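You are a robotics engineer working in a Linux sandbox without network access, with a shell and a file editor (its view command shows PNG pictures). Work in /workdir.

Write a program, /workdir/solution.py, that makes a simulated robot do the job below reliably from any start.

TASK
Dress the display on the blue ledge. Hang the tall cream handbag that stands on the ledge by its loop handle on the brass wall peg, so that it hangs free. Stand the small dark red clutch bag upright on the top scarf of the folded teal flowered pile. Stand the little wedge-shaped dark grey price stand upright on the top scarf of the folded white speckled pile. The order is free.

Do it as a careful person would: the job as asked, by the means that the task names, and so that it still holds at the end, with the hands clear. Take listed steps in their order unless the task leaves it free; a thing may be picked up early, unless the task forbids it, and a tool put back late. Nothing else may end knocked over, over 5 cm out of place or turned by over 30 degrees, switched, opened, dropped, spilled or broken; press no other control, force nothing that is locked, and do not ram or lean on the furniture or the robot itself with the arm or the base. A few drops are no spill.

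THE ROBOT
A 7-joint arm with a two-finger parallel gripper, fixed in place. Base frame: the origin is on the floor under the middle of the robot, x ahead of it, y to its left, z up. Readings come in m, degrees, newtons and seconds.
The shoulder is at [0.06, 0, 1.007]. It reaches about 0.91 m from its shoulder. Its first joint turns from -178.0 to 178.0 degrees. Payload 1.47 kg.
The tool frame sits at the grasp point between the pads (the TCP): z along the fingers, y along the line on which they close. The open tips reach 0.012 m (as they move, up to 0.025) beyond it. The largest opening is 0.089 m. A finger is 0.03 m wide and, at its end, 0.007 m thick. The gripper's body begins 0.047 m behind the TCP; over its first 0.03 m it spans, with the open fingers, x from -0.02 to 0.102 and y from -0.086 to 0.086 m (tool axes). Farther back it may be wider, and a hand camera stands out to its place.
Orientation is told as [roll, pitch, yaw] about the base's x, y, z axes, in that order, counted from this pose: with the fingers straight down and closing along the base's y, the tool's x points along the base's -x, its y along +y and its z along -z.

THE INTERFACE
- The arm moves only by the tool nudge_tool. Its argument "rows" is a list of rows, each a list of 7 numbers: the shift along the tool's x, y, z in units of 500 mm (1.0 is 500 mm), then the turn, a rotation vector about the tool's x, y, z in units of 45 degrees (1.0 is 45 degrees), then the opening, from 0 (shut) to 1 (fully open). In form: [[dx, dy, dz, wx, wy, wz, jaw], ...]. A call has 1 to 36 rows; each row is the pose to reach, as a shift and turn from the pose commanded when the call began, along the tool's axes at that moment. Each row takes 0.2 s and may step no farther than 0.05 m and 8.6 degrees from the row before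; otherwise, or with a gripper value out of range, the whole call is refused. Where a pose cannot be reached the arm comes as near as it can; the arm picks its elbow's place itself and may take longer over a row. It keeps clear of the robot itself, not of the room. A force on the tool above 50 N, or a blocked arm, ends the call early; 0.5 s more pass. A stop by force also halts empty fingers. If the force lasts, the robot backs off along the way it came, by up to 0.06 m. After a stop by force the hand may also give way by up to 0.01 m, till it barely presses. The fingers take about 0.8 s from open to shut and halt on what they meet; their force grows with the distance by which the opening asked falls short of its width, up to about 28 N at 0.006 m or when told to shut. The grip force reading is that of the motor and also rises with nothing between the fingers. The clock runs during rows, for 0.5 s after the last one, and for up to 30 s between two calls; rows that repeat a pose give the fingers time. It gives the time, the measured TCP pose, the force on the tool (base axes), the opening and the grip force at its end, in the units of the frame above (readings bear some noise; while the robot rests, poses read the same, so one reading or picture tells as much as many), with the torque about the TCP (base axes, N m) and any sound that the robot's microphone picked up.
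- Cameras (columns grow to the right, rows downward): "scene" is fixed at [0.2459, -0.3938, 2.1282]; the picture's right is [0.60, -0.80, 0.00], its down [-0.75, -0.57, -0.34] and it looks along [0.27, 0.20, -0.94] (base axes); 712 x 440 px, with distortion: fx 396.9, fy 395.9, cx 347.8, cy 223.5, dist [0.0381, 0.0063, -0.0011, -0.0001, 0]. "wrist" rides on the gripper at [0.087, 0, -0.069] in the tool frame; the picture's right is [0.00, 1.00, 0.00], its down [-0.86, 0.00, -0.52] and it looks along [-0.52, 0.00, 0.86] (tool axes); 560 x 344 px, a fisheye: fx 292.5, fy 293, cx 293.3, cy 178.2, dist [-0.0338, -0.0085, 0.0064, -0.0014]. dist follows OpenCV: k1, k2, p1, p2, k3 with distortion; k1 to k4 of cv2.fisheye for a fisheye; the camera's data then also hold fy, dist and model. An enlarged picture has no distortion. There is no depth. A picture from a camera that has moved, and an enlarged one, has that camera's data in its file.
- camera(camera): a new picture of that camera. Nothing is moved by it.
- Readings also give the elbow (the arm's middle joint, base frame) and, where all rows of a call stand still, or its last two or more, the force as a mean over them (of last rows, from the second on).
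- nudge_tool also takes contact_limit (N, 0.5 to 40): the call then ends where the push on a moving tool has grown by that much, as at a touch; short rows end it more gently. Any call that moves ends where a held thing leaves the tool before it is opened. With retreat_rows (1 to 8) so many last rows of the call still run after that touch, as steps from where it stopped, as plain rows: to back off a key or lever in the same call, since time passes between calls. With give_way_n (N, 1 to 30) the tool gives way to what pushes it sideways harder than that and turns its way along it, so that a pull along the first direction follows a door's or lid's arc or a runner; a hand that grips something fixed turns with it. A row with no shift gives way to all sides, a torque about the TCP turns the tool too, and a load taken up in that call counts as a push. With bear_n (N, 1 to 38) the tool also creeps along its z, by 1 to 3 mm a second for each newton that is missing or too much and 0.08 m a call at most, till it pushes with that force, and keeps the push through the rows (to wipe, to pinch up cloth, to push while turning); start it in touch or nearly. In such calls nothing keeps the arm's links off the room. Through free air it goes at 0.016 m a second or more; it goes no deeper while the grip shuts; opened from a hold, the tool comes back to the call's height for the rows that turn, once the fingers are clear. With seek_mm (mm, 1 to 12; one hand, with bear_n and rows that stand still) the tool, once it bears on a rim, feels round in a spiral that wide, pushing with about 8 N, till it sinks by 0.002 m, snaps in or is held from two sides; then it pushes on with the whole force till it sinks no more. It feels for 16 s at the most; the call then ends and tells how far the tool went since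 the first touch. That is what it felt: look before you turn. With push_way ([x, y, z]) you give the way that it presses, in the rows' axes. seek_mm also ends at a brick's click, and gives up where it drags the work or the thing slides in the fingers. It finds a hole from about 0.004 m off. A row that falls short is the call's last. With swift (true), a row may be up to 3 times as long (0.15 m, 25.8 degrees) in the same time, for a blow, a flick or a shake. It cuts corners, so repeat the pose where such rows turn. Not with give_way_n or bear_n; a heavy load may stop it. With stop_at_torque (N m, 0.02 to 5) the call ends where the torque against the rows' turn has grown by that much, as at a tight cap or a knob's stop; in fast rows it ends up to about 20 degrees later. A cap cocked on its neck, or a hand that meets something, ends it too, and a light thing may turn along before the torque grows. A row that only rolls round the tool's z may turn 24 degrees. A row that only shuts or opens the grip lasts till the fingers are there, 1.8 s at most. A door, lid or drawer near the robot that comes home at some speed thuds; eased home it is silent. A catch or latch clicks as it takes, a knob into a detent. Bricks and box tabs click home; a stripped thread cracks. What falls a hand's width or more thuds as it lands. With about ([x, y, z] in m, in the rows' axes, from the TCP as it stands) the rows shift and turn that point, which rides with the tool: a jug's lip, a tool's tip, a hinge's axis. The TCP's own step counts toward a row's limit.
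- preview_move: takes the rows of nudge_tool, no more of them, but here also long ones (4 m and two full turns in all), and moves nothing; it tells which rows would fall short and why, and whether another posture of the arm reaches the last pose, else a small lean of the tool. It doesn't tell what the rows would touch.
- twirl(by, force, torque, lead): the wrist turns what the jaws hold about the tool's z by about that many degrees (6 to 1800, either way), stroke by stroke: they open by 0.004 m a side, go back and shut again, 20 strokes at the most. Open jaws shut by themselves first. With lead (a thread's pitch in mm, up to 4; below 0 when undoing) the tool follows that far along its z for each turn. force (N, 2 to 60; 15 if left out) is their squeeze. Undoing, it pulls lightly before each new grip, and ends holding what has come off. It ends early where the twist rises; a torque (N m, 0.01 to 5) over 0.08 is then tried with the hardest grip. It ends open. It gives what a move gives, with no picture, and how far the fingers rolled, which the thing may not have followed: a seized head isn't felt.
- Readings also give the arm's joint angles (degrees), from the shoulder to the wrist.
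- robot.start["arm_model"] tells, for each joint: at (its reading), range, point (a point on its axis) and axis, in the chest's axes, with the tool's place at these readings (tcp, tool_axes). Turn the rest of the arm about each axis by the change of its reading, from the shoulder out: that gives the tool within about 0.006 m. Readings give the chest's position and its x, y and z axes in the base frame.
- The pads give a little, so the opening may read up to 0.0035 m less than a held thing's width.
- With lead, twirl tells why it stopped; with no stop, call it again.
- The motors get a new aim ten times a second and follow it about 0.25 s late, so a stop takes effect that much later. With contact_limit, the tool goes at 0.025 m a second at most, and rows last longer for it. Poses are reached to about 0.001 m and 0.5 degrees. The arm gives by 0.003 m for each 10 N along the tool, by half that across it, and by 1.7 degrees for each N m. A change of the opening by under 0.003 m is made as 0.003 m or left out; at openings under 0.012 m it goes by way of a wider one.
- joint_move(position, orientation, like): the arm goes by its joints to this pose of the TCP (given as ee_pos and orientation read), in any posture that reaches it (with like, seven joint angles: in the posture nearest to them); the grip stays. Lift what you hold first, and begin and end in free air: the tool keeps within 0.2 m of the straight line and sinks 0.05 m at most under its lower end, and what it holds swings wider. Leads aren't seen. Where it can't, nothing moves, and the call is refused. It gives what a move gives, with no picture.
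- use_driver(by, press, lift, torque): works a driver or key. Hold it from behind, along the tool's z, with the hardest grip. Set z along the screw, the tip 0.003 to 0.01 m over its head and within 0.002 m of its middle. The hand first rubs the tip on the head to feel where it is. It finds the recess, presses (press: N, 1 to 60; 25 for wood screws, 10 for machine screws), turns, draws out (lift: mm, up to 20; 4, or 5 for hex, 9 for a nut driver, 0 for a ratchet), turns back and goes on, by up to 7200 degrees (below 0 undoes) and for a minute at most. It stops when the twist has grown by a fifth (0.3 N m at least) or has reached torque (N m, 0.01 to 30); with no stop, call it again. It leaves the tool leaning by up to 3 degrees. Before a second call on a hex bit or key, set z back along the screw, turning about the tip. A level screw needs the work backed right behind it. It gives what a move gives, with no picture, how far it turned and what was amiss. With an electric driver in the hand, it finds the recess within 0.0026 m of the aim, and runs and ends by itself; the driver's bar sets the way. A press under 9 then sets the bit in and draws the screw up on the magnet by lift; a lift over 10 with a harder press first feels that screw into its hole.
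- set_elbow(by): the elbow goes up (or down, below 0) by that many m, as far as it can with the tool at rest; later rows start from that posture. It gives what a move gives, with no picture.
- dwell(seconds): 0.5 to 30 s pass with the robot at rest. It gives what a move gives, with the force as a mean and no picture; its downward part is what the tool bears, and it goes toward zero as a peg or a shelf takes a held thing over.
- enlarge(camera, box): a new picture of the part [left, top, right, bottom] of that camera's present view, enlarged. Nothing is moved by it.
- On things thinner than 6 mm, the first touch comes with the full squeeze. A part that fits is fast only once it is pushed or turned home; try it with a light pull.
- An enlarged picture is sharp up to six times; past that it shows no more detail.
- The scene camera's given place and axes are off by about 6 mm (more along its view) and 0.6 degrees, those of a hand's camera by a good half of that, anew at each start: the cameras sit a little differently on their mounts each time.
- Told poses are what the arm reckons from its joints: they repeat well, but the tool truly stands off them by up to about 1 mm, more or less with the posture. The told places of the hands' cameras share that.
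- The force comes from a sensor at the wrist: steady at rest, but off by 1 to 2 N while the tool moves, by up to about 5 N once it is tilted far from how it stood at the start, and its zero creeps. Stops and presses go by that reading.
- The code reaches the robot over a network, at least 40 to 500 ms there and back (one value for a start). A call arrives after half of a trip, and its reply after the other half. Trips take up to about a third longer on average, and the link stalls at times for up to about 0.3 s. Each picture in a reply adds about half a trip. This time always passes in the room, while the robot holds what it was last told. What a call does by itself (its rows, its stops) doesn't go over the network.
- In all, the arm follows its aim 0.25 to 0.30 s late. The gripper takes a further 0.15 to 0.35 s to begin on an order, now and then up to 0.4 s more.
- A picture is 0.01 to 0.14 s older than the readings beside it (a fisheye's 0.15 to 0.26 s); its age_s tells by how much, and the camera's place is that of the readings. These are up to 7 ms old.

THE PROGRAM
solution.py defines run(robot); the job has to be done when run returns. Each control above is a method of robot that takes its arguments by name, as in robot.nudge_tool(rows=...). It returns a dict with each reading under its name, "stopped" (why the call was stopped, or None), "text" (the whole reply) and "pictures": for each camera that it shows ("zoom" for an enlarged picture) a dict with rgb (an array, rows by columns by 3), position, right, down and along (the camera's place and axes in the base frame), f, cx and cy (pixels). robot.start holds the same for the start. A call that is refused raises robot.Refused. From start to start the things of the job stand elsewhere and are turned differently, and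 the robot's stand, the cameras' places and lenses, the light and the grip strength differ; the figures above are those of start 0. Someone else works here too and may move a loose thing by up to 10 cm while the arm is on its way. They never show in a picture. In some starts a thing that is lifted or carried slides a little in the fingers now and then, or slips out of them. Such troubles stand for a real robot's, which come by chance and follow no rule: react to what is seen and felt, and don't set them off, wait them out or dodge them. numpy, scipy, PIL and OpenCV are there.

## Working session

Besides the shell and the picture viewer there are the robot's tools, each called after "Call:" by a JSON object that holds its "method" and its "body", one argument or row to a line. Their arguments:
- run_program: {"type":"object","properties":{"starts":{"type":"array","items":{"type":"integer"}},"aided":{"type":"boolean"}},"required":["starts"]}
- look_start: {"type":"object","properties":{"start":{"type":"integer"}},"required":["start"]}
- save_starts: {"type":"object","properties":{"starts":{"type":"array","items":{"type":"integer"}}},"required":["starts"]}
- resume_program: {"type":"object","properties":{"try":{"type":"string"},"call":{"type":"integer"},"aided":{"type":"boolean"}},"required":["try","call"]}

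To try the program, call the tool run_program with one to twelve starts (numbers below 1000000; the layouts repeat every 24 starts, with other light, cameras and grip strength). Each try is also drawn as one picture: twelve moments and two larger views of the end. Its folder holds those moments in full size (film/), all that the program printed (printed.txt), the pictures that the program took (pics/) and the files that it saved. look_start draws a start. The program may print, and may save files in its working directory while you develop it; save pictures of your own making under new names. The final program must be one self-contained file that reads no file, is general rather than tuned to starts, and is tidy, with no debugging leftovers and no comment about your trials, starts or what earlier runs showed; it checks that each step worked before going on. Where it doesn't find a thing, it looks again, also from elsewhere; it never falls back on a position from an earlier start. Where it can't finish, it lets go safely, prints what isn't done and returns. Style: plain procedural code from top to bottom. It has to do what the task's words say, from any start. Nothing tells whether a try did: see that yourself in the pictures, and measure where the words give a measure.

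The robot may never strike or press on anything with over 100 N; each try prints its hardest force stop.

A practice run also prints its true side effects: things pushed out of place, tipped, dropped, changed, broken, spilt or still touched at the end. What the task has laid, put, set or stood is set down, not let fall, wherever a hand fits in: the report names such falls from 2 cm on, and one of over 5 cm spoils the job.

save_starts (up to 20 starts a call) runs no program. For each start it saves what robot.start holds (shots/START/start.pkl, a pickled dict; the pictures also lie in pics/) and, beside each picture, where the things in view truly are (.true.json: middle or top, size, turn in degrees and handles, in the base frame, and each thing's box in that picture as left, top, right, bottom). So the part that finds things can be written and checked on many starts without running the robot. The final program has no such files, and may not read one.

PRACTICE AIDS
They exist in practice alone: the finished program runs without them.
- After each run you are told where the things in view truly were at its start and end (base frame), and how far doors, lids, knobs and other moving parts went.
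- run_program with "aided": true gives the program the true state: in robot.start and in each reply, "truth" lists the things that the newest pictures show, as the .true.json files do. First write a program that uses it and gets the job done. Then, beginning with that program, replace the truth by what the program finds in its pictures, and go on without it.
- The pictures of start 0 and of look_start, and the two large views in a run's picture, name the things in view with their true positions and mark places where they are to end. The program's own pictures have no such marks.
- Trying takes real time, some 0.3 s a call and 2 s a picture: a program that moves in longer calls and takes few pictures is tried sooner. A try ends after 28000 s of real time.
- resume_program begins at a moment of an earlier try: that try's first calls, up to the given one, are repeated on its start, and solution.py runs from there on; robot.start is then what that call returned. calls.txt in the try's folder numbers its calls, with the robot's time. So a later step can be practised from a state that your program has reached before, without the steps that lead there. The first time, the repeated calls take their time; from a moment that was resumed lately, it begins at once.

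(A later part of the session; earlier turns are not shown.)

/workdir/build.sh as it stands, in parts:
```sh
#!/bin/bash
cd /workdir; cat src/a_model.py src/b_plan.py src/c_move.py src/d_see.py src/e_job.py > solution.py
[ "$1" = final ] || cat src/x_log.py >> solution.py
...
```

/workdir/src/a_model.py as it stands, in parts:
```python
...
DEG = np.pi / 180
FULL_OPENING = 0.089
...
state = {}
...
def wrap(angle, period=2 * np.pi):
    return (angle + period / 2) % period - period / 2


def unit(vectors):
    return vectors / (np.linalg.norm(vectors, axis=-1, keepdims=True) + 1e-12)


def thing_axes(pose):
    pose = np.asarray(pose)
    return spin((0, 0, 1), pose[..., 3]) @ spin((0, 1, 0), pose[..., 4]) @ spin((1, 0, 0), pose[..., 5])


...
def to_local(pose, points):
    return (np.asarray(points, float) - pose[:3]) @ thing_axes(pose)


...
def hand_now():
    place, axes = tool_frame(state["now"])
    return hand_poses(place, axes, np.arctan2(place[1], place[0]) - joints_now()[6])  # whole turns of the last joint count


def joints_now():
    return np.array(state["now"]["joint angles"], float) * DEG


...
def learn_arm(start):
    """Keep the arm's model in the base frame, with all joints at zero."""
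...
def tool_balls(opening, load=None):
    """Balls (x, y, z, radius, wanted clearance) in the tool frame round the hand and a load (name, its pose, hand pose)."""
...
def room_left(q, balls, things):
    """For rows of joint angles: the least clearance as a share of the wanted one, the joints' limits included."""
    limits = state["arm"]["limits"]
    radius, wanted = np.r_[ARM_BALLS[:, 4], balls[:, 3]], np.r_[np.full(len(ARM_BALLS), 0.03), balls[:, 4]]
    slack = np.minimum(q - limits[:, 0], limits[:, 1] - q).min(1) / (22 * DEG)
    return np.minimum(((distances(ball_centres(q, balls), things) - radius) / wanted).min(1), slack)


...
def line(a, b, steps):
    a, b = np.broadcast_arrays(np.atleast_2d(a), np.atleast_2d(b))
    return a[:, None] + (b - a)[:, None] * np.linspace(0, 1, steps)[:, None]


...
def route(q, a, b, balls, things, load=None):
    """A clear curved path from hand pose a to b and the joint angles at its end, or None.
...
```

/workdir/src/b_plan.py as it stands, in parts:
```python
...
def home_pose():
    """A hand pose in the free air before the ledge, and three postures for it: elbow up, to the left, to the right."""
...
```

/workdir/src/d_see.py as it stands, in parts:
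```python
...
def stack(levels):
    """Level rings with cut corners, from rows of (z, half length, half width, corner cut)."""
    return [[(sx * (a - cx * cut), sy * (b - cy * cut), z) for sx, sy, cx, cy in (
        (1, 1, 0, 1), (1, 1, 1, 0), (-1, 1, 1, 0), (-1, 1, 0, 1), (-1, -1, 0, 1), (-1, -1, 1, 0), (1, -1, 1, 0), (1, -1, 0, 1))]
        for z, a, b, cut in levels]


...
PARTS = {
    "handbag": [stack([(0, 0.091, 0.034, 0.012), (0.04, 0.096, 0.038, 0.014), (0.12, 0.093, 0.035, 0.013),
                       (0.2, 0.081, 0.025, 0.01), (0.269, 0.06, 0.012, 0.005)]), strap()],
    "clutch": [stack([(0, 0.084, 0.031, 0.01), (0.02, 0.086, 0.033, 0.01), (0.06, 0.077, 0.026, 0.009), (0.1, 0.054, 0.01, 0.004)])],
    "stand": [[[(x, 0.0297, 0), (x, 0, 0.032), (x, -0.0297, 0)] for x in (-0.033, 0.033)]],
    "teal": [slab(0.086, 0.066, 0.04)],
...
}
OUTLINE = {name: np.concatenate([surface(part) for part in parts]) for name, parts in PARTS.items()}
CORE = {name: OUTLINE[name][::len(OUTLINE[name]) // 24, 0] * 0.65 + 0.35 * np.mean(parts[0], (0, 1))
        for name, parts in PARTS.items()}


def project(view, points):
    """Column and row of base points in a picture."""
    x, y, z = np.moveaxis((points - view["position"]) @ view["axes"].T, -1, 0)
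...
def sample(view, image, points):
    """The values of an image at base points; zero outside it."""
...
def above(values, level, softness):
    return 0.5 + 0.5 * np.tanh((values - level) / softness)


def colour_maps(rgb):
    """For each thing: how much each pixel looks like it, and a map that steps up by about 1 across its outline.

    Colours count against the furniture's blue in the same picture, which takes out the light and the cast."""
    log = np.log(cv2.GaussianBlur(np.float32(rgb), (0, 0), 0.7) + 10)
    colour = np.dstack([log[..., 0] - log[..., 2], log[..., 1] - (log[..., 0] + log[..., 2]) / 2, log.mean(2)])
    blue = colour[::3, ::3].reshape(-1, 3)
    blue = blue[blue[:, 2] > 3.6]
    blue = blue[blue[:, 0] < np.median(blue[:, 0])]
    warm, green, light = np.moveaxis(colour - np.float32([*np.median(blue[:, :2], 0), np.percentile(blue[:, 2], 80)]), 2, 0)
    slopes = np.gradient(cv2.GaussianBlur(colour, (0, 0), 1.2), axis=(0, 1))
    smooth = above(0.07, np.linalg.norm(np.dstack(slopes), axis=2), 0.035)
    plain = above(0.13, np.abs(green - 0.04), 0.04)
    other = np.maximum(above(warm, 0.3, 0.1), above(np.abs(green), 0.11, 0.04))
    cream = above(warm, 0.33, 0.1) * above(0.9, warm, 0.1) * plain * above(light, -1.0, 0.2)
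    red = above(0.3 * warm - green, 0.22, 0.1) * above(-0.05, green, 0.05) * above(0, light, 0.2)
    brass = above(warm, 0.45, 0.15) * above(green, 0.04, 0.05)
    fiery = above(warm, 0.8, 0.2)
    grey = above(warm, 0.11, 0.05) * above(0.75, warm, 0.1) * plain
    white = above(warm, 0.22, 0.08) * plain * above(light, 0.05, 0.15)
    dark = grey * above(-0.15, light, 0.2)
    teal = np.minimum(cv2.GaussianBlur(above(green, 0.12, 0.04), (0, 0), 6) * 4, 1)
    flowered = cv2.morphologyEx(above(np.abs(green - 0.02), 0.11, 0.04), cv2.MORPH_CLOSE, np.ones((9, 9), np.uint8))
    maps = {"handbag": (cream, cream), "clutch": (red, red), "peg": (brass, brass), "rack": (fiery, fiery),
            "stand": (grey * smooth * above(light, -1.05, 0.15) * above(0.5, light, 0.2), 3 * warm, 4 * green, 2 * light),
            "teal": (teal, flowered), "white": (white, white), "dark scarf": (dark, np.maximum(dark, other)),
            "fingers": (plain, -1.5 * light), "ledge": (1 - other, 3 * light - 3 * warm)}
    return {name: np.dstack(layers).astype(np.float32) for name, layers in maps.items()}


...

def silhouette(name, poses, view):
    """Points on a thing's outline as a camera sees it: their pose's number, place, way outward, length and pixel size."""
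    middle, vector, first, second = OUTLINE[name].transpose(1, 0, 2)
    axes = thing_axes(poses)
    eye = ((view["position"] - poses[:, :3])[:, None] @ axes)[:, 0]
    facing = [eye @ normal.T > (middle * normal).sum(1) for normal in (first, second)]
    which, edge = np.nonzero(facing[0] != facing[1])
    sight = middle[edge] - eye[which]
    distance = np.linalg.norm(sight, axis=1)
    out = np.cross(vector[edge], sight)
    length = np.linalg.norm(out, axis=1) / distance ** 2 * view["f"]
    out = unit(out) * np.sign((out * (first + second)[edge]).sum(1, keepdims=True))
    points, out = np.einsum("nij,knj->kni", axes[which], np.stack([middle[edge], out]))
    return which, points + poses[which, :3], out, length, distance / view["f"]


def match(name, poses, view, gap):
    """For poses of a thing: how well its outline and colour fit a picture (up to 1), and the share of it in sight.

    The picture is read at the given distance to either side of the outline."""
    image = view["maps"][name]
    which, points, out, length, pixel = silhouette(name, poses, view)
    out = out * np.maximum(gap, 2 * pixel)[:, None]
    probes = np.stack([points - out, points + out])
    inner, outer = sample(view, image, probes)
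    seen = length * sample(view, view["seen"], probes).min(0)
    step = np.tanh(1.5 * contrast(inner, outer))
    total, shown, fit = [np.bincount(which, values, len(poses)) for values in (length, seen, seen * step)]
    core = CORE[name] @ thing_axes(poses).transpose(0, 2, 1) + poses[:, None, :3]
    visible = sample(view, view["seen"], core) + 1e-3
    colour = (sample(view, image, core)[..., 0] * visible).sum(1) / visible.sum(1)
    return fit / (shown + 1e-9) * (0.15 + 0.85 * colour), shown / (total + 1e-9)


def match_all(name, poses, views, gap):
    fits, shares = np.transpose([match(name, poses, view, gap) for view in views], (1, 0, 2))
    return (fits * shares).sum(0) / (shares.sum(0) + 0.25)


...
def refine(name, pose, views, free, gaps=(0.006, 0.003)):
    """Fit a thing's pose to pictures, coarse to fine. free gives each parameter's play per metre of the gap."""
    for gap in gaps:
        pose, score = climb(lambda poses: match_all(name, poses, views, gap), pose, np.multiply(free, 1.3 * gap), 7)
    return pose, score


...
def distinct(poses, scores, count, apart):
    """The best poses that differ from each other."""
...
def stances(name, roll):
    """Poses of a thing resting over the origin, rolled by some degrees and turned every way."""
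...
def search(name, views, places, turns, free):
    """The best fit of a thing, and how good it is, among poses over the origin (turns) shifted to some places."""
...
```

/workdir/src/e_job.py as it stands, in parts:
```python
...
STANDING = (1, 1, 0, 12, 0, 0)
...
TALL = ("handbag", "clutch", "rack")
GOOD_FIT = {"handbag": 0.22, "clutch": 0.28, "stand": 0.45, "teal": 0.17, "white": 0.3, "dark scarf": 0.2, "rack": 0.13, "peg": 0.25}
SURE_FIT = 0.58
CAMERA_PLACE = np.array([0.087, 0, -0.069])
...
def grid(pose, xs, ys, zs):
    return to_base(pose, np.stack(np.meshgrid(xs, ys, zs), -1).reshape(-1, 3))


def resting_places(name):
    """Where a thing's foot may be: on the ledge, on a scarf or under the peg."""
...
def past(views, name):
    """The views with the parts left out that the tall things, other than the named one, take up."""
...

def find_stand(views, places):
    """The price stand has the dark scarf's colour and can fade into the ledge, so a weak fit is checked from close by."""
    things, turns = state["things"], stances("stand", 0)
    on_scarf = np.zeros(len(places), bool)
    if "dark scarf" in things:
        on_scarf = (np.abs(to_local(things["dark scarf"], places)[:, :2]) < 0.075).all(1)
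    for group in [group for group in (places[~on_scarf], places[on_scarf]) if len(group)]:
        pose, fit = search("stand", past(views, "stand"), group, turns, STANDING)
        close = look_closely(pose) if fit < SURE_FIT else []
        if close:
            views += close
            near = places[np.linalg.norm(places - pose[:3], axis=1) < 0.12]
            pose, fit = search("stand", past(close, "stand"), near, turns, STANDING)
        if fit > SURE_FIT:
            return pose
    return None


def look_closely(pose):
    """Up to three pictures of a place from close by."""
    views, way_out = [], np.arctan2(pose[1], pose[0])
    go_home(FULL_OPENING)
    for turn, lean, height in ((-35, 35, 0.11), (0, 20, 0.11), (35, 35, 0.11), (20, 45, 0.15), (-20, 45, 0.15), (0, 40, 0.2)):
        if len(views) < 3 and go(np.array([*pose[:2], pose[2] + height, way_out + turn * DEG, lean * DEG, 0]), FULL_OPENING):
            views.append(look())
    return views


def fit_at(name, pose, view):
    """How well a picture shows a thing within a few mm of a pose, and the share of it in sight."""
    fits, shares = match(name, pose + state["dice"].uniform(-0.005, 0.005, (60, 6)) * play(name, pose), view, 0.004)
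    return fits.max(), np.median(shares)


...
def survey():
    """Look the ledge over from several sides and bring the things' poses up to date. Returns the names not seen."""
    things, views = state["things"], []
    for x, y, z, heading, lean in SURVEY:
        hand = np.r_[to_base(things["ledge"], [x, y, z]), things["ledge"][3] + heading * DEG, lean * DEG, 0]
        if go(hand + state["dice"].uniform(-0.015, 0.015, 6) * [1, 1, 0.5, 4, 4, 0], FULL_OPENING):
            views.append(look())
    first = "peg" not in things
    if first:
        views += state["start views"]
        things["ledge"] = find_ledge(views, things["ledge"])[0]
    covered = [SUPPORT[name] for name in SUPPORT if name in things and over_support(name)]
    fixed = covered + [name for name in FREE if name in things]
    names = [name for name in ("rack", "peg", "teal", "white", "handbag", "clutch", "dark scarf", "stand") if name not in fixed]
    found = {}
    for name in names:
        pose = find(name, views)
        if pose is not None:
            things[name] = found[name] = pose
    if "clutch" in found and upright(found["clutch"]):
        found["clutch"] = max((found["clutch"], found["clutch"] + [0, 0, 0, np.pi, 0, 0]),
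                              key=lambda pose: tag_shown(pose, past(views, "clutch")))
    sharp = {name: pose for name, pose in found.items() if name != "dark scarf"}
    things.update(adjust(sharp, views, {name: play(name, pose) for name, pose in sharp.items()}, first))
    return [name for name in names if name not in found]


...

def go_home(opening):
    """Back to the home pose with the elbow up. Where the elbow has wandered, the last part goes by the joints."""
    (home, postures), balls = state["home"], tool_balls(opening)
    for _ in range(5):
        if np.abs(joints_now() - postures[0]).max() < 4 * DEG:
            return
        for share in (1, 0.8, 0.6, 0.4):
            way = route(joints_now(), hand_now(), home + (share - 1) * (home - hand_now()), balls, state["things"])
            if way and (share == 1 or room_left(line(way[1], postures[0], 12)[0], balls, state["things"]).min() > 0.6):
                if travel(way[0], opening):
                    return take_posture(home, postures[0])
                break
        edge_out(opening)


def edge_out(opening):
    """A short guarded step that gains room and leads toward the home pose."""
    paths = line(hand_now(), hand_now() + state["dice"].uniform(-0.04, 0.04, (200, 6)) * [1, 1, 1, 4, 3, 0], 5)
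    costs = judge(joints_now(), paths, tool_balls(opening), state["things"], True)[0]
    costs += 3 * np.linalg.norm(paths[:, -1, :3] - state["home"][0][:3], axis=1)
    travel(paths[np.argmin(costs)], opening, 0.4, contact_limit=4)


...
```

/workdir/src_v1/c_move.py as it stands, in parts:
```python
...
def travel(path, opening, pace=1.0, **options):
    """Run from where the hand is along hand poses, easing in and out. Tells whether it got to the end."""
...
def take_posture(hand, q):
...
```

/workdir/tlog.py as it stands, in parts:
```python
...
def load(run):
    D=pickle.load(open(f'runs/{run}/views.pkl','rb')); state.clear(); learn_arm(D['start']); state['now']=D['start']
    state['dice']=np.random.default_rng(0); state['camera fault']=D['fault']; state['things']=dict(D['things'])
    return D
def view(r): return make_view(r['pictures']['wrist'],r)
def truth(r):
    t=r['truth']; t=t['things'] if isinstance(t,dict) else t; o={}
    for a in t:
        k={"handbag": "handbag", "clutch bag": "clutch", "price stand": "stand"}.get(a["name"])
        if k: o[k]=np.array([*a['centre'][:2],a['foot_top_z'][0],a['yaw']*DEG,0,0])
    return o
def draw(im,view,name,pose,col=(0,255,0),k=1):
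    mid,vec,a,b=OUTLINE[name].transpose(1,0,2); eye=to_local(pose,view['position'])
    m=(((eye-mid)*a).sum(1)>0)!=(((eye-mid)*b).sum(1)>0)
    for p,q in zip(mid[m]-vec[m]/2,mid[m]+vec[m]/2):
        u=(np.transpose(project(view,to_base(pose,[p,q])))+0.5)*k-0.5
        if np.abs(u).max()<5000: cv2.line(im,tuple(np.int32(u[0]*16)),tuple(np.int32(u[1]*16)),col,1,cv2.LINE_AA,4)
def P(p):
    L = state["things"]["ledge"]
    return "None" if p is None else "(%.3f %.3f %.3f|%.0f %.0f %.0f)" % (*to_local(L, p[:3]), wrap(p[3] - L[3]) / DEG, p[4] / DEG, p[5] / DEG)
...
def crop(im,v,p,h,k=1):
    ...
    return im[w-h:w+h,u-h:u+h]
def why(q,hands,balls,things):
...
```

```bash
cd /workdir && cat > t1.py <<'EOF'
from tlog import *
for run in ('024_start93','026_start88','025_start96'):
    D=load(run); T=state['things']; V=D['views']; state['home']=home_pose(); print(run,(state['home'][1]/DEG).round())
    for r in V:
        state['now']=r; T.update(r['things'])
        print(round(r['clock']),np.round(r['joint angles']).astype(int).tolist(),P(hand_now()),why(joints_now(),line(hand_now(),state['home'][0],20)[0],tool_balls(FULL_OPENING),T)[::2],
          room_left(line(joints_now(),state['home'][1][0],20)[0],tool_balls(FULL_OPENING),T).min().round(2))
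EOF
OMP_NUM_THREADS=1 python3 t1.py; cat src/x_jm.py
```

```text
024_start93 [[-25. -38.   0. 103.  -0.  84.   0.]
 [-61. -41.  15. 103.  21.  88. -18.]
 [ 11. -41. -15. 103. -21.  88.  18.]]
43 [-39, -5, 18, 130, -39, 31, 67] (0.115 -0.278 0.110|-58 35 -0) ([], [-19, -38, -3, 103, -3, 85, 3]) 0.42
47 [-34, -2, 8, 124, 2, 38, -4] (0.115 -0.275 0.110|-23 20 0) (['robot0 -0.15@19 arm'], [-34, -38, 4, 103, 5, 85, -4]) 0.42
51 [-30, -4, -1, 128, 42, 36, -74] (0.116 -0.276 0.110|11 35 -0) (['robot0 -0.49@16 arm'], [-47, -39, 9, 103, 12, 86, -11]) 0.42
92 [-33, -5, 12, 130, -40, 31, 67] (0.117 -0.276 0.111|-58 35 0) ([], [-14, -38, -5, 103, -6, 85, 5]) 0.42
96 [-28, -2, 2, 124, 1, 38, -4] (0.115 -0.275 0.109|-23 20 -0) (['robot0 0.19@19 arm'], [-28, -38, 1, 103, 2, 84, -1]) 0.42
100 [-25, -4, -7, 128, 42, 36, -74] (0.115 -0.276 0.110|12 35 0) (['robot0 -0.51@17 arm'], [-43, -39, 8, 103, 10, 85, -9]) 0.42
176 [-98, -20, 74, 133, -4, 24, 42] (0.113 -0.277 0.110|-58 35 -0) (['robot0 -0.27@18 arm'], [-50, -39, 11, 103, 14, 86, -12]) 0.05
180 [-79, -4, 52, 124, 7, 38, -8] (0.116 -0.275 0.111|-23 20 0) (['robot0 -0.56@19 arm'], [-68, -42, 17, 102, 25, 90, -21]) 0.36
183 [-70, -4, 38, 128, 46, 38, -76] (0.115 -0.275 0.110|12 35 0) (['robot0 -0.13@16 arm'], [-79, -44, 20, 102, 31, 94, -26]) 0.4
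026_start88 [[-25. -38.   0. 103.  -0.  84.   0.]
 [-61. -41.  15. 103.  21.  88. -18.]
 [ 11. -41. -15. 103. -21.  88.  18.]]
43 [-37, 0, 10, 126, -41, 31, 67] (0.114 -0.273 0.111|-62 35 -0) ([], [-18, -38, -3, 103, -4, 85, 4]) 0.41
46 [-38, 2, 7, 119, 1, 39, -4] (0.113 -0.272 0.110|-27 20 0) (['robot0 -0.25@19 arm'], [-36, -38, 5, 103, 6, 85, -5]) 0.41
50 [-40, 1, 4, 124, 42, 37, -74] (0.114 -0.271 0.110|8 35 -0) (['robot0 -0.21@17 arm'], [-52, -40, 11, 103, 15, 87, -13]) 0.41
103 [-39, 0, 13, 126, -40, 31, 67] (0.115 -0.272 0.110|-62 35 0) ([], [-20, -38, -2, 103, -3, 85, 3]) 0.41
106 [-40, 2, 10, 120, 1, 39, -4] (0.114 -0.271 0.110|-27 20 0) (['robot0 -0.33@19 arm'], [-38, -38, 6, 103, 7, 85, -6]) 0.41
109 [-43, 1, 6, 124, 42, 36, -73] (0.114 -0.272 0.110|7 35 0) (['robot0 -0.10@17 arm'], [-54, -40, 12, 103, 16, 87, -14]) 0.41
169 [-38, 0, 12, 126, -41, 31, 67] (0.115 -0.272 0.111|-62 35 0) ([], [-19, -38, -3, 103, -3, 85, 3]) 0.41
172 [-40, 2, 9, 120, 1, 39, -4] (0.113 -0.272 0.110|-27 20 -0) (['robot0 -0.31@19 arm'], [-37, -38, 5, 103, 7, 85, -6]) 0.41
175 [-42, 1, 6, 124, 42, 37, -74] (0.113 -0.271 0.110|7 35 0) (['robot0 -0.13@17 arm'], [-54, -40, 12, 103, 16, 87, -14]) 0.41
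025_start96 [[-25. -38.  -0. 103.   0.  84.  -0.]
 [-61. -41.  15. 103.  21.  88. -18.]
 [ 11. -41. -15. 103. -21.  88.  18.]]
45 [-34, -4, 13, 130, -39, 32, 67] (0.116 -0.272 0.110|-58 35 0) ([], [-16, -38, -4, 103, -5, 85, 5]) 0.42
48 [-30, -2, 4, 124, 2, 38, -4] (0.114 -0.273 0.111|-23 20 0) (['robot0 0.06@19 arm'], [-30, -38, 2, 103, 3, 85, -2]) 0.42
51 [-28, -3, -4, 128, 42, 36, -75] (0.114 -0.272 0.110|12 35 -0) (['robot0 -0.49@17 arm'], [-45, -39, 8, 103, 11, 86, -10]) 0.42
94 [-25, -4, 3, 130, -41, 32, 68] (0.115 -0.273 0.110|-58 35 -0) ([], [-8, -39, -8, 103, -10, 85, 9]) 0.42
97 [-21, -2, -5, 124, 2, 38, -4] (0.115 -0.272 0.109|-24 20 0) ([], [-22, -38, -2, 103, -2, 85, 2]) 0.42
100 [-19, -3, -13, 128, 41, 36, -73] (0.115 -0.273 0.110|12 35 -0) (['robot0 -0.32@18 arm'], [-37, -38, 5, 103, 7, 85, -6]) 0.42
143 [-33, -4, 12, 130, -40, 31, 68] (0.115 -0.273 0.111|-58 35 0) ([], [-14, -38, -5, 103, -6, 85, 5]) 0.42
146 [-29, -2, 3, 124, 2, 38, -4] (0.115 -0.273 0.110|-23 20 -0) (['robot0 0.11@19 arm'], [-30, -38, 2, 103, 2, 85, -2]) 0.42
149 [-27, -3, -5, 128, 41, 36, -73] (0.115 -0.272 0.110|12 35 0) (['robot0 -0.49@17 arm'], [-44, -39, 8, 103, 11, 85, -9]) 0.42
def run(robot):
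    np.set_printoptions(precision=2,suppress=True,linewidth=150)
    state.clear(); state.update(robot=robot,now=robot.start); learn_arm(robot.start)
    state['things']={'ledge':np.array([0.425,0.05,0.87,0])}
    h,Q=home_pose(); print(h,Q/DEG,joints_now()/DEG)
    def jm(tag,hand,q):
        try:
            take_posture(hand,q); print(tag,'ok',q/DEG,state['now']['joint angles'],state['now']['clock'])
        except robot.Refused as e: print(tag,'refused',q/DEG,e)
    jm('direct',h,Q[0])
    a=hand_now(); a[3]=h[3]
    q=joints_now().copy(); q[6]=0
    q=follow(q,np.tile(a,(1,6,1)),4)[0][0,-1]
    jm('roll',a,q)
    jm('direct2',h,Q[0])
    travel([h],FULL_OPENING); print('nudged',state['now']['joint angles'],state['now']['stopped'])
    for k in (0,1,0,2,0): jm('p%d'%k,h,Q[k])
    for r,z,lean in ((0.38,0.3,30),(0.38,0.3,45),(0.42,0.3,45),(0.42,0.33,60),(0.30,0.3,10)):
        b=np.array([0.06+r*np.cos(h[3]),r*np.sin(h[3]),1.007+z,h[3],lean*DEG,0])
        q=follow(Q[0],line(h,b,8),4)[0][0,-1]
        jm(str((r,z,lean)),b,q)
```

```bash
cd /workdir && python3 - <<'EOF'
p='src/e_job.py'
s=open(p).read()
i=s.index('def go_home(opening):'); j=s.index('def edge_out(')
s=s[:i]+'''def go_home(opening):
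    """Back to the home pose with the elbow up. Where the elbow has wandered, the last part goes by the joints."""
    (home, postures), balls = state["home"], tool_balls(opening)
    for _ in range(5):
        if np.abs(joints_now() - postures[0]).max() < 4 * DEG:
            return
        for share in (1, 0.7, 0.4):
            way = route(joints_now(), hand_now(), home + (share - 1) * (home - hand_now()), balls, state["things"])
            if way and room_left(line(way[1], postures[0], 12)[0], balls, state["things"]).min() > (0 if share == 1 else 0.25):
                if travel(way[0], opening) and take_posture(home, postures[0]):
                    return
                break
        edge_out(opening)


'''+s[j:]
open(p,'w').write(s)
EOF
cat > t2.py <<'EOF'
from tlog import *
import itertools
sets=[]
for run in ('023_start89','024_start93','026_start88','025_start96'):
    D=load(run); V=D['views']; 
    close=[r for r in V if abs(to_local(state['things']['ledge'],r['ee_pos'])-[0.12,-0.28,0.11]).max()<0.04]
    groups=[]
    for r in close:
        if groups and r['clock']-groups[-1][-1]['clock']<8: groups[-1].append(r)
        else: groups.append([r])
    for g in groups:
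        if len(g)>1:
            tr=[truth(r).get('stand') for r in g]; tr=[t for t in tr if t is not None]
            sets.append((run,D,g,tr[0] if tr and np.linalg.norm(tr[0][:2]-state['things']['dark scarf'][:2])<0.1 else None))
pickle.dump([(run,{k:D[k] for k in('start','things','fault')},g,t) for run,D,g,t in sets],open('v/scarf.pkl','wb'))
ims=[]
for run,D,g,tr in sets:
    load(run); T=state['things']; vs=[view(r) for r in g]; places=resting_places('stand'); places=places[np.linalg.norm(places-T['dark scarf'][:3],axis=1)<0.12]
    pose,fit=search('stand',vs,places,stances('stand',0),STANDING)
    print(run,len(g),P(tr),P(pose),'%.2f'%fit,flush=True)
    im=vs[1]['rgb'][...,::-1].copy(); draw(im,vs[1],'stand',pose); ims.append(crop(im,vs[1],T['dark scarf'][:3],120))
ims+=[ims[0]*0]*(-len(ims)%4)
cv2.imwrite('v/a.png',np.vstack([np.hstack(ims[k:k+4]) for k in range(0,len(ims),4)]))
EOF
OMP_NUM_THREADS=1 python3 t2.py
```

```text
023_start89 2 (0.088 -0.299 0.002|-131 0 0) (0.087 -0.303 0.004|44 0 0) 0.49
023_start89 2 (0.088 -0.299 0.002|-131 0 0) (0.086 -0.303 0.004|48 0 0) 0.51
024_start93 3 None (0.133 -0.303 0.004|86 0 0) 0.45
024_start93 3 (0.168 -0.262 0.001|56 0 0) (0.145 -0.327 0.004|-11 0 0) 0.48
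024_start93 3 (0.113 -0.291 0.002|90 0 0) (0.145 -0.325 0.004|5 0 0) 0.39
026_start88 3 None (0.145 -0.319 0.004|168 0 0) 0.42
026_start88 3 (0.136 -0.266 0.002|-86 0 0) (0.143 -0.322 0.004|167 0 0) 0.42
026_start88 3 (0.106 -0.326 0.002|-89 0 0) (0.067 -0.333 0.004|-177 0 0) 0.45
025_start96 3 None (0.152 -0.313 0.004|74 0 0) 0.40
025_start96 3 (0.151 -0.239 0.001|66 0 0) (0.155 -0.243 0.004|68 0 0) 0.48
025_start96 3 (0.136 -0.263 0.001|94 0 0) (0.140 -0.263 0.004|90 0 0) 0.48
```

View /workdir/v/a.png

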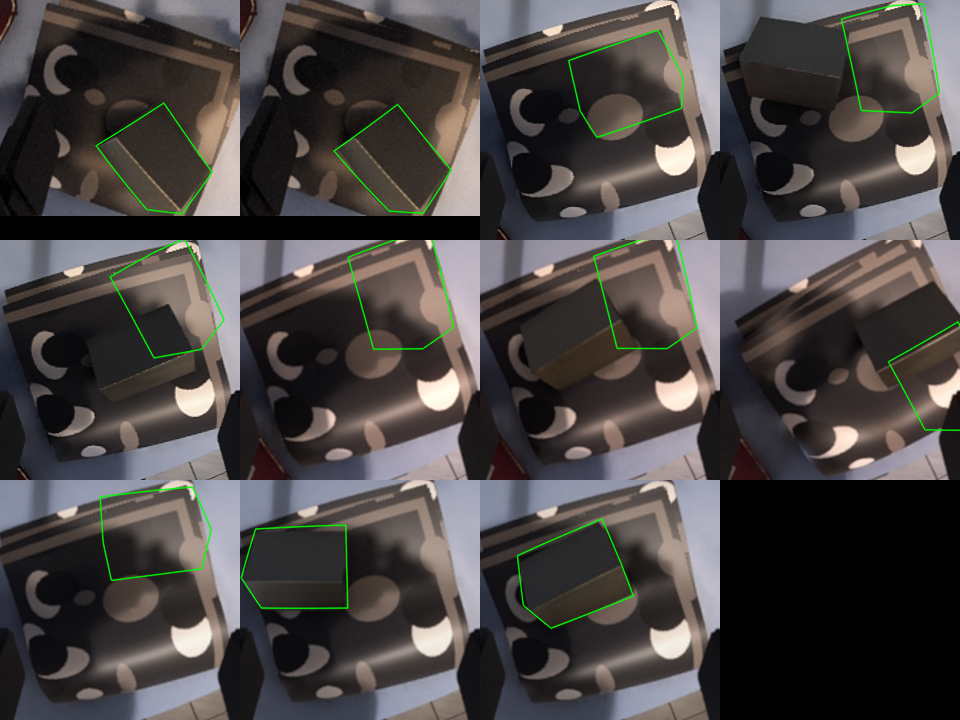

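```bash
cd /workdir && cat > t3.py <<'EOF'
from tlog import *
S=pickle.load(open('v/scarf.pkl','rb'))
cm0=colour_maps; match0=match
cfg={}
def colour_maps(rgb):
    m=cm0(rgb)
    log=np.log(cv2.GaussianBlur(np.float32(rgb),(0,0),cfg['blur'])+10)
    col=np.dstack([log[...,0]-log[...,2],log[...,1]-(log[...,0]+log[...,2])/2,log.mean(2)])
    m['faces']=np.float32(col*cfg['w'])
    return m
# edges (middle, normal1, normal2) and face samples
A,B,H=0.033,0.0297,0.032
FACE=np.array([[(x,s*B*(1-t),H*t) for x in np.linspace(-0.027,0.027,5) for t in (0.14,0.38,0.62,0.86)] for s in (1,-1)])
NORM=unit(np.array([(0,H,B),(0,-H,B)]))
def match(name,poses,view,gap):
    image=view['maps']['faces']
    which,points,out,length,pixel=silhouette(name,poses,view)
    out=out*np.maximum(gap*cfg['gap'],2*pixel)[:,None]
    probes=np.stack([points-out,points+out]); inner,outer=sample(view,image,probes)
    seen=length*sample(view,view['seen'],probes).min(0)
    d=np.linalg.norm(inner-outer,axis=-1)
    step=np.tanh(cfg['k']*d)**cfg['p']
    total,shown,fit=[np.bincount(which,v,len(poses)) for v in (length,seen,seen*step)]
    axes=thing_axes(poses); pts=np.einsum('nij,fkj->nfki',axes,FACE)+poses[:,None,None,:3]
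    val=sample(view,image,pts); facing=np.maximum((unit(view['position']-pts.mean(2))*np.einsum('nij,fj->nfi',axes,NORM)).sum(2),0)+1e-6
    vis=sample(view,view['seen'],pts)+1e-6
    mean=(val*vis[...,None]).sum(2,keepdims=True)/vis.sum(2)[...,None,None]
    dev=np.linalg.norm(val-mean,axis=-1); flat=1/(1+(dev/cfg['s'])**2)
    flat=(flat*vis*facing[...,None]).sum((1,2))/(vis*facing[...,None]).sum((1,2))
    return fit/(shown+1e-9)*flat,shown/(total+1e-9)
def trial(**k):
    cfg.update(dict(blur=1.0,w=(1,1.5,1),gap=1,k=8,p=1,s=0.06)); cfg.update(k); out=[]
    for run,D,g,tr in S:
        state.clear(); learn_arm(D['start']); state.update({'dice':np.random.default_rng(0),'camera fault':D['fault'],'things':dict(D['things'])}); T=state['things']
        vs=[view(r) for r in g]; places=grid(T['dark scarf'],np.arange(-0.084,0.085,0.008),np.arange(-0.084,0.085,0.008),[0.003])
        poses=(np.c_[places,np.zeros((len(places),3))][:,None]+stances('stand',0)).reshape(-1,6)
        sc=np.concatenate([match_all('stand',p,vs,0.007) for p in np.array_split(poses,12)])
        fits=[refine('stand',p,vs,STANDING) for p in distinct(poses,sc,6,0.02)]
        good=lambda p: tr is not None and np.linalg.norm(p[:2]-tr[:2])<0.01 and abs(wrap(p[3]-tr[3],np.pi))<10*DEG
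        out.append('%.2f/%.2f'%(max([f for p,f in fits if good(p)],default=0),max([f for p,f in fits if not good(p)],default=0)))
    print(k,*out,flush=True)
if __name__=='__main__':
    for a in sys.argv[1:]: trial(**eval('dict(%s)'%a))
EOF
(OMP_NUM_THREADS=1 python3 t3.py "" "s=0.03" "k=4" > v/o0.txt &  OMP_NUM_THREADS=1 python3 t3.py "gap=0.6" "k=14,p=2" "blur=1.6,s=0.04" > v/o1.txt; wait); cat v/o0.txt v/o1.txt
```

```text
{} 0.48/0.42 0.50/0.46 0.00/0.44 0.00/0.48 0.00/0.39 0.00/0.44 0.50/0.43 0.00/0.45 0.00/0.41 0.47/0.46 0.48/0.43
{'s': 0.03} 0.48/0.42 0.50/0.46 0.00/0.44 0.00/0.48 0.00/0.39 0.00/0.44 0.50/0.43 0.00/0.45 0.00/0.41 0.47/0.46 0.48/0.43
{'k': 4} 0.48/0.42 0.50/0.46 0.00/0.44 0.00/0.48 0.00/0.39 0.00/0.44 0.50/0.43 0.00/0.45 0.00/0.41 0.47/0.46 0.48/0.43
{'gap': 0.6} 0.48/0.42 0.50/0.46 0.00/0.44 0.00/0.48 0.00/0.39 0.00/0.44 0.50/0.43 0.00/0.45 0.00/0.41 0.47/0.46 0.48/0.43
{'k': 14, 'p': 2} 0.48/0.42 0.50/0.46 0.00/0.44 0.00/0.48 0.00/0.39 0.00/0.44 0.50/0.43 0.00/0.45 0.00/0.41 0.47/0.46 0.48/0.43
{'blur': 1.6, 's': 0.04} 0.48/0.42 0.50/0.46 0.00/0.44 0.00/0.48 0.00/0.39 0.00/0.44 0.50/0.43 0.00/0.45 0.00/0.41 0.47/0.46 0.48/0.43
```

```bash
cd /workdir && sed -i 's/^def trial(\*\*k):/import tlog; tlog.match=match; tlog.colour_maps=colour_maps\ndef trial(**k):/' t3.py && (OMP_NUM_THREADS=1 python3 t3.py "" "s=0.03" "k=4" > v/o0.txt &  OMP_NUM_THREADS=1 python3 t3.py "gap=0.6" "k=14,p=2" "blur=1.6,s=0.04" > v/o1.txt; wait); cat v/o0.txt v/o1.txt
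```

```text
{} 0.00/0.57 0.00/0.58 0.00/0.39 0.49/0.41 0.50/0.36 0.00/0.37 0.52/0.37 0.46/0.36 0.00/0.39 0.52/0.40 0.48/0.41
{'s': 0.03} 0.00/0.55 0.00/0.58 0.00/0.37 0.32/0.39 0.34/0.36 0.00/0.30 0.30/0.35 0.26/0.34 0.00/0.33 0.37/0.35 0.30/0.37
{'k': 4} 0.00/0.49 0.00/0.50 0.00/0.32 0.45/0.35 0.43/0.33 0.00/0.32 0.47/0.32 0.41/0.30 0.00/0.33 0.47/0.35 0.43/0.36
{'gap': 0.6} 0.00/0.50 0.00/0.52 0.00/0.35 0.47/0.37 0.46/0.40 0.00/0.32 0.50/0.34 0.42/0.35 0.00/0.37 0.52/0.36 0.45/0.36
{'k': 14, 'p': 2} 0.00/0.60 0.00/0.60 0.00/0.41 0.50/0.45 0.51/0.47 0.00/0.39 0.53/0.37 0.48/0.37 0.00/0.39 0.54/0.41 0.49/0.42
{'blur': 1.6, 's': 0.04} 0.00/0.55 0.00/0.58 0.00/0.31 0.39/0.41 0.40/0.34 0.00/0.36 0.38/0.36 0.35/0.32 0.00/0.36 0.44/0.37 0.36/0.39
```

```bash
cd /workdir && python3 - <<'EOF'
s=open('t3.py').read()
i=s.index('def match(name,poses,view,gap):'); j=s.index('import tlog;')
s=s[:i]+'''def match(name,poses,view,gap):
    image=view['maps']['faces']
    middle, vector, first, second = OUTLINE[name].transpose(1, 0, 2)
    axes = thing_axes(poses)
    eye = ((view["position"] - poses[:, :3])[:, None] @ axes)[:, 0]
    facing = [eye @ normal.T > (middle * normal).sum(1) for normal in (first, second)]
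    which, edge = np.nonzero(facing[0] | facing[1])
    sight = middle[edge] - eye[which]; distance = np.linalg.norm(sight, axis=1)
    out = np.cross(vector[edge], sight); length = np.linalg.norm(out, axis=1) / distance ** 2 * view["f"]
    out=unit(out); along=unit(np.cross(out,sight))
    points,out,along = np.einsum("nij,knj->kni", axes[which], np.stack([middle[edge], out, along])); points=points+poses[which,:3]
    g=np.maximum(gap*cfg['gap'],1.5*distance/view['f'])[:,None]
    probes=np.stack([points+g*(a*out+b*along) for a,b in ((1,1),(1,-1),(-1,1),(-1,-1))]); v=sample(view,image,probes)
    seen=length*sample(view,view['seen'],probes).min(0)
    across=np.minimum(np.linalg.norm(v[0]-v[2],axis=-1),np.linalg.norm(v[1]-v[3],axis=-1))
    side=np.minimum(np.linalg.norm(v[0]-v[1],axis=-1),np.linalg.norm(v[2]-v[3],axis=-1))
    step=np.maximum(across-side,0)/(across+side+cfg['e'])
    total,shown,fit=[np.bincount(which,v,len(poses)) for v in (length,seen,seen*step)]
    pts=np.einsum('nij,fkj->nfki',axes,FACE)+poses[:,None,None,:3]
    val=sample(view,image,pts); facing=np.maximum((unit(view['position']-pts.mean(2))*np.einsum('nij,fj->nfi',axes,NORM)).sum(2),0)+1e-6
    vis=sample(view,view['seen'],pts)+1e-6
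    mean=np.median(val,2,keepdims=True)
    dev=np.linalg.norm(val-mean,axis=-1); flat=1/(1+(dev/cfg['s'])**2)
    if cfg['col']: flat=flat*sample(view,view['maps']['grey'],pts)
    flat=(flat*vis*facing[...,None]).sum((1,2))/((vis*facing[...,None]).sum((1,2))+0.1)
    return fit/(shown+1e-9)*flat**cfg['p'],shown/(total+1e-9)
'''+s[j:]
s=s.replace("k=8,p=1,s=0.06","e=0.06,p=1,s=0.08,col=1").replace("    m['faces']=","    m['grey']=np.float32(np.maximum(m['dark scarf'][...,0],m['stand'][...,0]))\n    m['faces']=")
s=s.replace("        out.append('%.2f/%.2f'","        if cfg.get('v'): print([P(p)+'%.2f'%f for p,f in fits[:3]],P(tr))\n        out.append('%.2f/%.2f'")
open('t3.py','w').write(s)
EOF
(OMP_NUM_THREADS=1 python3 t3.py "" "s=0.15" "col=0" > v/o0.txt &  OMP_NUM_THREADS=1 python3 t3.py "gap=0.6" "e=0.03" "e=0.15" > v/o1.txt; wait); cat v/o0.txt v/o1.txt
```

```text
{} 0.27/0.14 0.27/0.13 0.00/0.17 0.27/0.12 0.25/0.19 0.00/0.17 0.36/0.19 0.35/0.23 0.00/0.15 0.33/0.13 0.33/0.19
{'s': 0.15} 0.36/0.20 0.35/0.19 0.00/0.23 0.34/0.17 0.30/0.23 0.00/0.25 0.45/0.24 0.46/0.28 0.00/0.22 0.40/0.19 0.41/0.23
{'col': 0} 0.28/0.24 0.27/0.24 0.00/0.18 0.33/0.23 0.35/0.24 0.00/0.23 0.38/0.19 0.37/0.25 0.00/0.14 0.36/0.20 0.36/0.20
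{'gap': 0.6} 0.25/0.12 0.26/0.13 0.00/0.14 0.28/0.11 0.25/0.18 0.00/0.15 0.36/0.17 0.33/0.21 0.00/0.13 0.33/0.12 0.32/0.16
{'e': 0.03} 0.29/0.17 0.29/0.14 0.00/0.18 0.29/0.13 0.27/0.21 0.00/0.19 0.39/0.21 0.38/0.25 0.00/0.14 0.35/0.15 0.35/0.21
{'e': 0.15} 0.22/0.12 0.22/0.11 0.00/0.14 0.22/0.10 0.21/0.16 0.00/0.15 0.30/0.16 0.30/0.19 0.00/0.13 0.27/0.10 0.27/0.15
```

```bash
cd /workdir && cat > t4.py <<'EOF'
from t3 import *
cfg.update(dict(blur=1.0,w=(1,1.5,1),gap=0.8,e=0.04,p=1,s=0.15,col=1)); cfg.update(eval('dict(%s)'%sys.argv[2]))
m1=tlog.match
tlog.match=lambda n,*a: m1(n,*a) if n=='stand' else match0(n,*a)
for run in sorted(glob.glob('runs/016_*')+glob.glob('runs/020_*'))[int(sys.argv[1])::2]:
    D=load(run[5:]); T=state['things']; V=D['views']; tr={}
    for r in V[:6]: tr.update(truth(r))
    T.update(V[6]['things']); tr['stand']=T['stand'] if np.linalg.norm(T['stand'][:2]-tr['stand'][:2])<0.02 else tr['stand']
    vs=past([view(r) for r in V[:6]],'stand'); places=resting_places('stand')
    near=np.linalg.norm(places[:,:2]-tr['stand'][:2],axis=1)<0.07
    out=[]; t0=time.time()
    for m in (places[:,0]>-9,~near):
        pose,fit=search('stand',vs,places[m],stances('stand',0),STANDING)
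        out.append('%.2f %s'%(fit,P(pose)[:13]))
        if len(out)==1: out.append('err %.3f'%np.linalg.norm(pose[:2]-tr['stand'][:2]))
    out+=['| close']+['%.2f'%fit_at('stand',truth(r)['stand'],view(r))[0] for r in V[6:8] if 'stand' in truth(r)]
    T.update(D['things']); vs=past([view(r) for r in V[-6:]],'stand'); pose,fit=search('stand',vs,resting_places('stand'),stances('stand',0),STANDING)
    print(run[5:],*out,'| end %.2f err %.3f'%(fit,np.linalg.norm(pose[:2]-T['stand'][:2])),'%.0fs'%(time.time()-t0),flush=True)
EOF
for k in 0 1; do OMP_NUM_THREADS=1 python3 t4.py $k "" > v/o$k.txt & done; wait; cat v/o0.txt v/o1.txt
```

```text
016_start79 0.49 (0.349 -0.191 err 0.001 0.22 (0.154 -0.291 | close 0.58 0.61 | end 0.32 err 0.003 11s
016_start81 0.50 (0.348 -0.190 err 0.001 0.24 (0.156 -0.290 | close 0.52 0.56 | end 0.37 err 0.002 12s
016_start83 0.51 (0.264 -0.212 err 0.000 0.22 (0.157 -0.292 | close 0.62 0.57 | end 0.36 err 0.001 12s
016_start85 0.55 (0.304 -0.199 err 0.001 0.24 (0.154 -0.292 | close 0.55 0.47 | end 0.32 err 0.001 11s
020_start87 0.45 (0.298 -0.277 err 0.001 0.26 (0.155 -0.296 | close 0.58 0.33 | end 0.27 err 0.359 12s
020_start89 0.35 (0.368 -0.253 err 0.003 0.25 (0.153 -0.298 | close 0.00 0.32 | end 0.33 err 0.001 12s
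020_start91 0.48 (0.357 -0.216 err 0.001 0.24 (0.156 -0.303 | close 0.52 0.50 | end 0.35 err 0.001 12s
020_start93 0.51 (0.297 -0.256 err 0.001 0.27 (0.156 -0.300 | close 0.53 0.37 | end 0.42 err 0.002 11s
020_start95 0.50 (0.324 -0.211 err 0.001 0.27 (0.160 -0.307 | close 0.62 0.56 | end 0.34 err 0.001 12s
016_start80 0.44 (0.240 -0.246 err 0.001 0.22 (0.154 -0.292 | close 0.45 0.59 | end 0.35 err 0.002 12s
016_start82 0.40 (0.323 -0.246 err 0.002 0.25 (0.154 -0.302 | close 0.51 0.35 | end 0.34 err 0.002 12s
016_start84 0.39 (0.273 -0.276 err 0.001 0.23 (0.159 -0.296 | close 0.45 0.44 | end 0.35 err 0.002 12s
016_start86 0.22 (0.385 0.125  err 0.361 0.22 (0.385 0.126  | close 0.60 0.45 | end 0.36 err 0.002 11s
020_start88 0.51 (0.318 -0.259 err 0.001 0.24 (0.156 -0.297 | close 0.64 0.43 | end 0.36 err 0.002 12s
020_start90 0.49 (0.307 -0.231 err 0.002 0.25 (0.158 -0.309 | close 0.55 0.41 | end 0.35 err 0.001 12s
020_start92 0.50 (0.279 -0.205 err 0.001 0.25 (0.161 -0.316 | close 0.55 0.50 | end 0.35 err 0.002 12s
020_start94 0.51 (0.263 -0.180 err 0.001 0.26 (0.159 -0.303 | close 0.56 0.41 | end 0.32 err 0.001 11s
020_start96 0.48 (0.286 -0.208 err 0.001 0.24 (0.159 -0.288 | close 0.57 0.50 | end 0.36 err 0.002 12s
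```

```bash
cd /workdir && python3 - <<'EOF'
p='src/d_see.py'
s=open(p).read()
s=s.replace('''            "teal": (teal, flowered),''','''            "facets": (grey * above(0.5, light, 0.2), warm, 1.5 * green, light),
            "teal": (teal, flowered),''')
s=s.replace('''def silhouette(name, poses, view):
    """Points on a thing's outline as a camera sees it: their pose's number, place, way outward, length and pixel size."""''','''def silhouette(name, poses, view, creases=False):
    """Points on a thing's outline as a camera sees it: their pose's number, place, way outward, length and pixel size."""''')
s=s.replace("np.nonzero(facing[0] != facing[1])","np.nonzero(facing[0] | facing[1] if creases else facing[0] != facing[1])")
s=s.replace('''    image = view["maps"][name]
    which, points, out, length, pixel = silhouette(name, poses, view)
''','''    if name == "stand" and on_dark_scarf(poses[:, :3]).mean() > 0.5:
        return match_facets(poses, view, gap)
    image = view["maps"][name]
    which, points, out, length, pixel = silhouette(name, poses, view)
''')
s=s.replace('''def match_all(''','''def on_dark_scarf(places):
    scarf = state["things"].get("dark scarf", np.zeros(6))
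    return np.abs(to_local(scarf, places)[..., :2]).max(-1) < 0.08


def match_facets(poses, view, gap):
    """Like match, for the price stand against its own colour: there it shows only by its straight edges and even slopes."""
    image, axes = view["maps"]["facets"], thing_axes(poses)
    which, points, out, length, pixel = silhouette("stand", poses, view, True)
    along, size = unit(np.cross(out, points - view["position"])), np.maximum(0.8 * gap, 1.5 * pixel)[:, None]
    probes = np.array([[points + size * (a * out + b * along) for b in (1, -1)] for a in (1, -1)])
    values, seen = sample(view, image, probes)[..., 1:], length * sample(view, view["seen"], probes).min((0, 1))
    across, beside = [np.linalg.norm(np.diff(values, axis=axis), axis=-1).min((0, 1)) for axis in (0, 1)]
    step = np.maximum(across - beside, 0) / (across + beside + 0.04)
    total, shown, fit = [np.bincount(which, weights, len(poses)) for weights in (length, seen, seen * step)]
    slopes = np.einsum("nij,fkj->nfki", axes, SLOPES) + poses[:, None, None, :3]
    values = sample(view, image, slopes)
    even = values[..., 0] / (1 + ((values - np.median(values, 2, keepdims=True))[..., 1:] ** 2).sum(3) / 0.15 ** 2)
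    facing = (unit(view["position"] - slopes) * np.einsum("nij,fj->nfi", axes, SLOPE_NORMALS)[:, :, None]).sum(3)
    weights = np.maximum(facing, 0) * sample(view, view["seen"], slopes)
    return 1.9 * fit / (shown + 1e-9) * (even * weights).sum((1, 2)) / (weights.sum((1, 2)) + 0.1), shown / (total + 1e-9)


def match_all(''')
s=s.replace('''        for name, parts in PARTS.items()}


def project''','''        for name, parts in PARTS.items()}
SLOPES = np.array([[(x, side * 0.0297 * (1 - up), 0.032 * up) for x in np.linspace(-0.027, 0.027, 5) for up in np.linspace(0.14, 0.86, 4)]
                   for side in (1, -1)])
SLOPE_NORMALS = unit(np.array([(0, 0.032, 0.0297), (0, -0.032, 0.0297)]))


def project''')
open(p,'w').write(s)
p='src/e_job.py'
s=open(p).read()
i=s.index('def find_stand(views, places):'); j=s.index('def look_closely(')
s=s[:i]+'''def find_stand(views, places):
    """The price stand can fade into the ledge and has the dark scarf's colour, so a weak fit is checked from close by."""
    turns, on_scarf = stances("stand", 0), on_dark_scarf(places)
    for group in [group for group in (places[~on_scarf], places[on_scarf]) if len(group)]:
        pose, fit = search("stand", past(views, "stand"), group, turns, STANDING)
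        close = look_closely(pose) if fit < SURE_FIT or on_dark_scarf(pose[:3]) else []
        if close:
            views += close
            near = group[np.argsort(np.linalg.norm(group - pose[:3], axis=1))[:300]]
            pose, fit = search("stand", past(close, "stand"), near, turns, STANDING)
        if fit > SURE_FIT:
            return pose
    return None


'''+s[j:]
s=s.replace('''    sharp = {name: pose for name, pose in found.items() if name != "dark scarf"}
''','''    sharp = {name: pose for name, pose in found.items() if name in TALL or not on_dark_scarf(pose[:3])}
''')
s=s.replace("SURE_FIT = 0.58","SURE_FIT = 0.55")
open(p,'w').write(s)
EOF
cat > t2.py <<'EOF'
from tlog import *
for run,D,g,tr in pickle.load(open('v/scarf.pkl','rb')):
    state.clear(); learn_arm(D['start']); state.update({'dice':np.random.default_rng(0),'camera fault':D['fault'],'things':dict(D['things'])}); T=state['things']
    vs=[view(r) for r in g]; places=resting_places('stand'); places=places[on_dark_scarf(places)]; t0=time.time()
    pose,fit=search('stand',vs,places,stances('stand',0),STANDING)
    print(run,len(g),P(tr),P(pose),'%.2f'%fit,[round(fit_at('stand',pose,v)[0],2) for v in vs],'%.0fs'%(time.time()-t0),flush=True)
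EOF
OMP_NUM_THREADS=1 python3 t2.py
```

```text
023_start89 2 (0.088 -0.299 0.002|-131 0 0) (0.087 -0.301 0.004|45 0 0) 0.67 [np.float64(0.88), np.float64(0.78)] 1s
023_start89 2 (0.088 -0.299 0.002|-131 0 0) (0.087 -0.302 0.004|48 0 0) 0.70 [np.float64(0.88), np.float64(0.7)] 1s
024_start93 3 None (0.158 -0.301 0.004|83 0 0) 0.42 [np.float64(0.68), np.float64(0.32), np.float64(0.49)] 1s
024_start93 3 (0.168 -0.262 0.001|56 0 0) (0.167 -0.262 0.004|56 0 0) 0.69 [np.float64(0.63), np.float64(0.75), np.float64(0.76)] 1s
024_start93 3 (0.113 -0.291 0.002|90 0 0) (0.112 -0.291 0.004|90 0 0) 0.60 [np.float64(0.8), np.float64(0.53), np.float64(0.6)] 1s
026_start88 3 None (0.158 -0.297 0.004|83 0 0) 0.45 [np.float64(0.77), np.float64(0.31), np.float64(0.5)] 1s
026_start88 3 (0.136 -0.266 0.002|-86 0 0) (0.138 -0.266 0.004|93 0 0) 0.89 [np.float64(0.82), np.float64(0.94), np.float64(1.06)] 1s
026_start88 3 (0.106 -0.326 0.002|-89 0 0) (0.108 -0.325 0.004|90 0 0) 0.87 [np.float64(1.08), np.float64(0.93), np.float64(0.78)] 1s
025_start96 3 None (0.072 -0.264 0.004|86 0 0) 0.35 [np.float64(0.37), np.float64(0.38), np.float64(0.49)] 1s
025_start96 3 (0.151 -0.239 0.001|66 0 0) (0.152 -0.241 0.004|67 0 0) 0.81 [np.float64(0.84), np.float64(0.8), np.float64(0.91)] 1s
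025_start96 3 (0.136 -0.263 0.001|94 0 0) (0.139 -0.264 0.004|92 0 0) 0.82 [np.float64(0.77), np.float64(0.88), np.float64(0.95)] 1s
```

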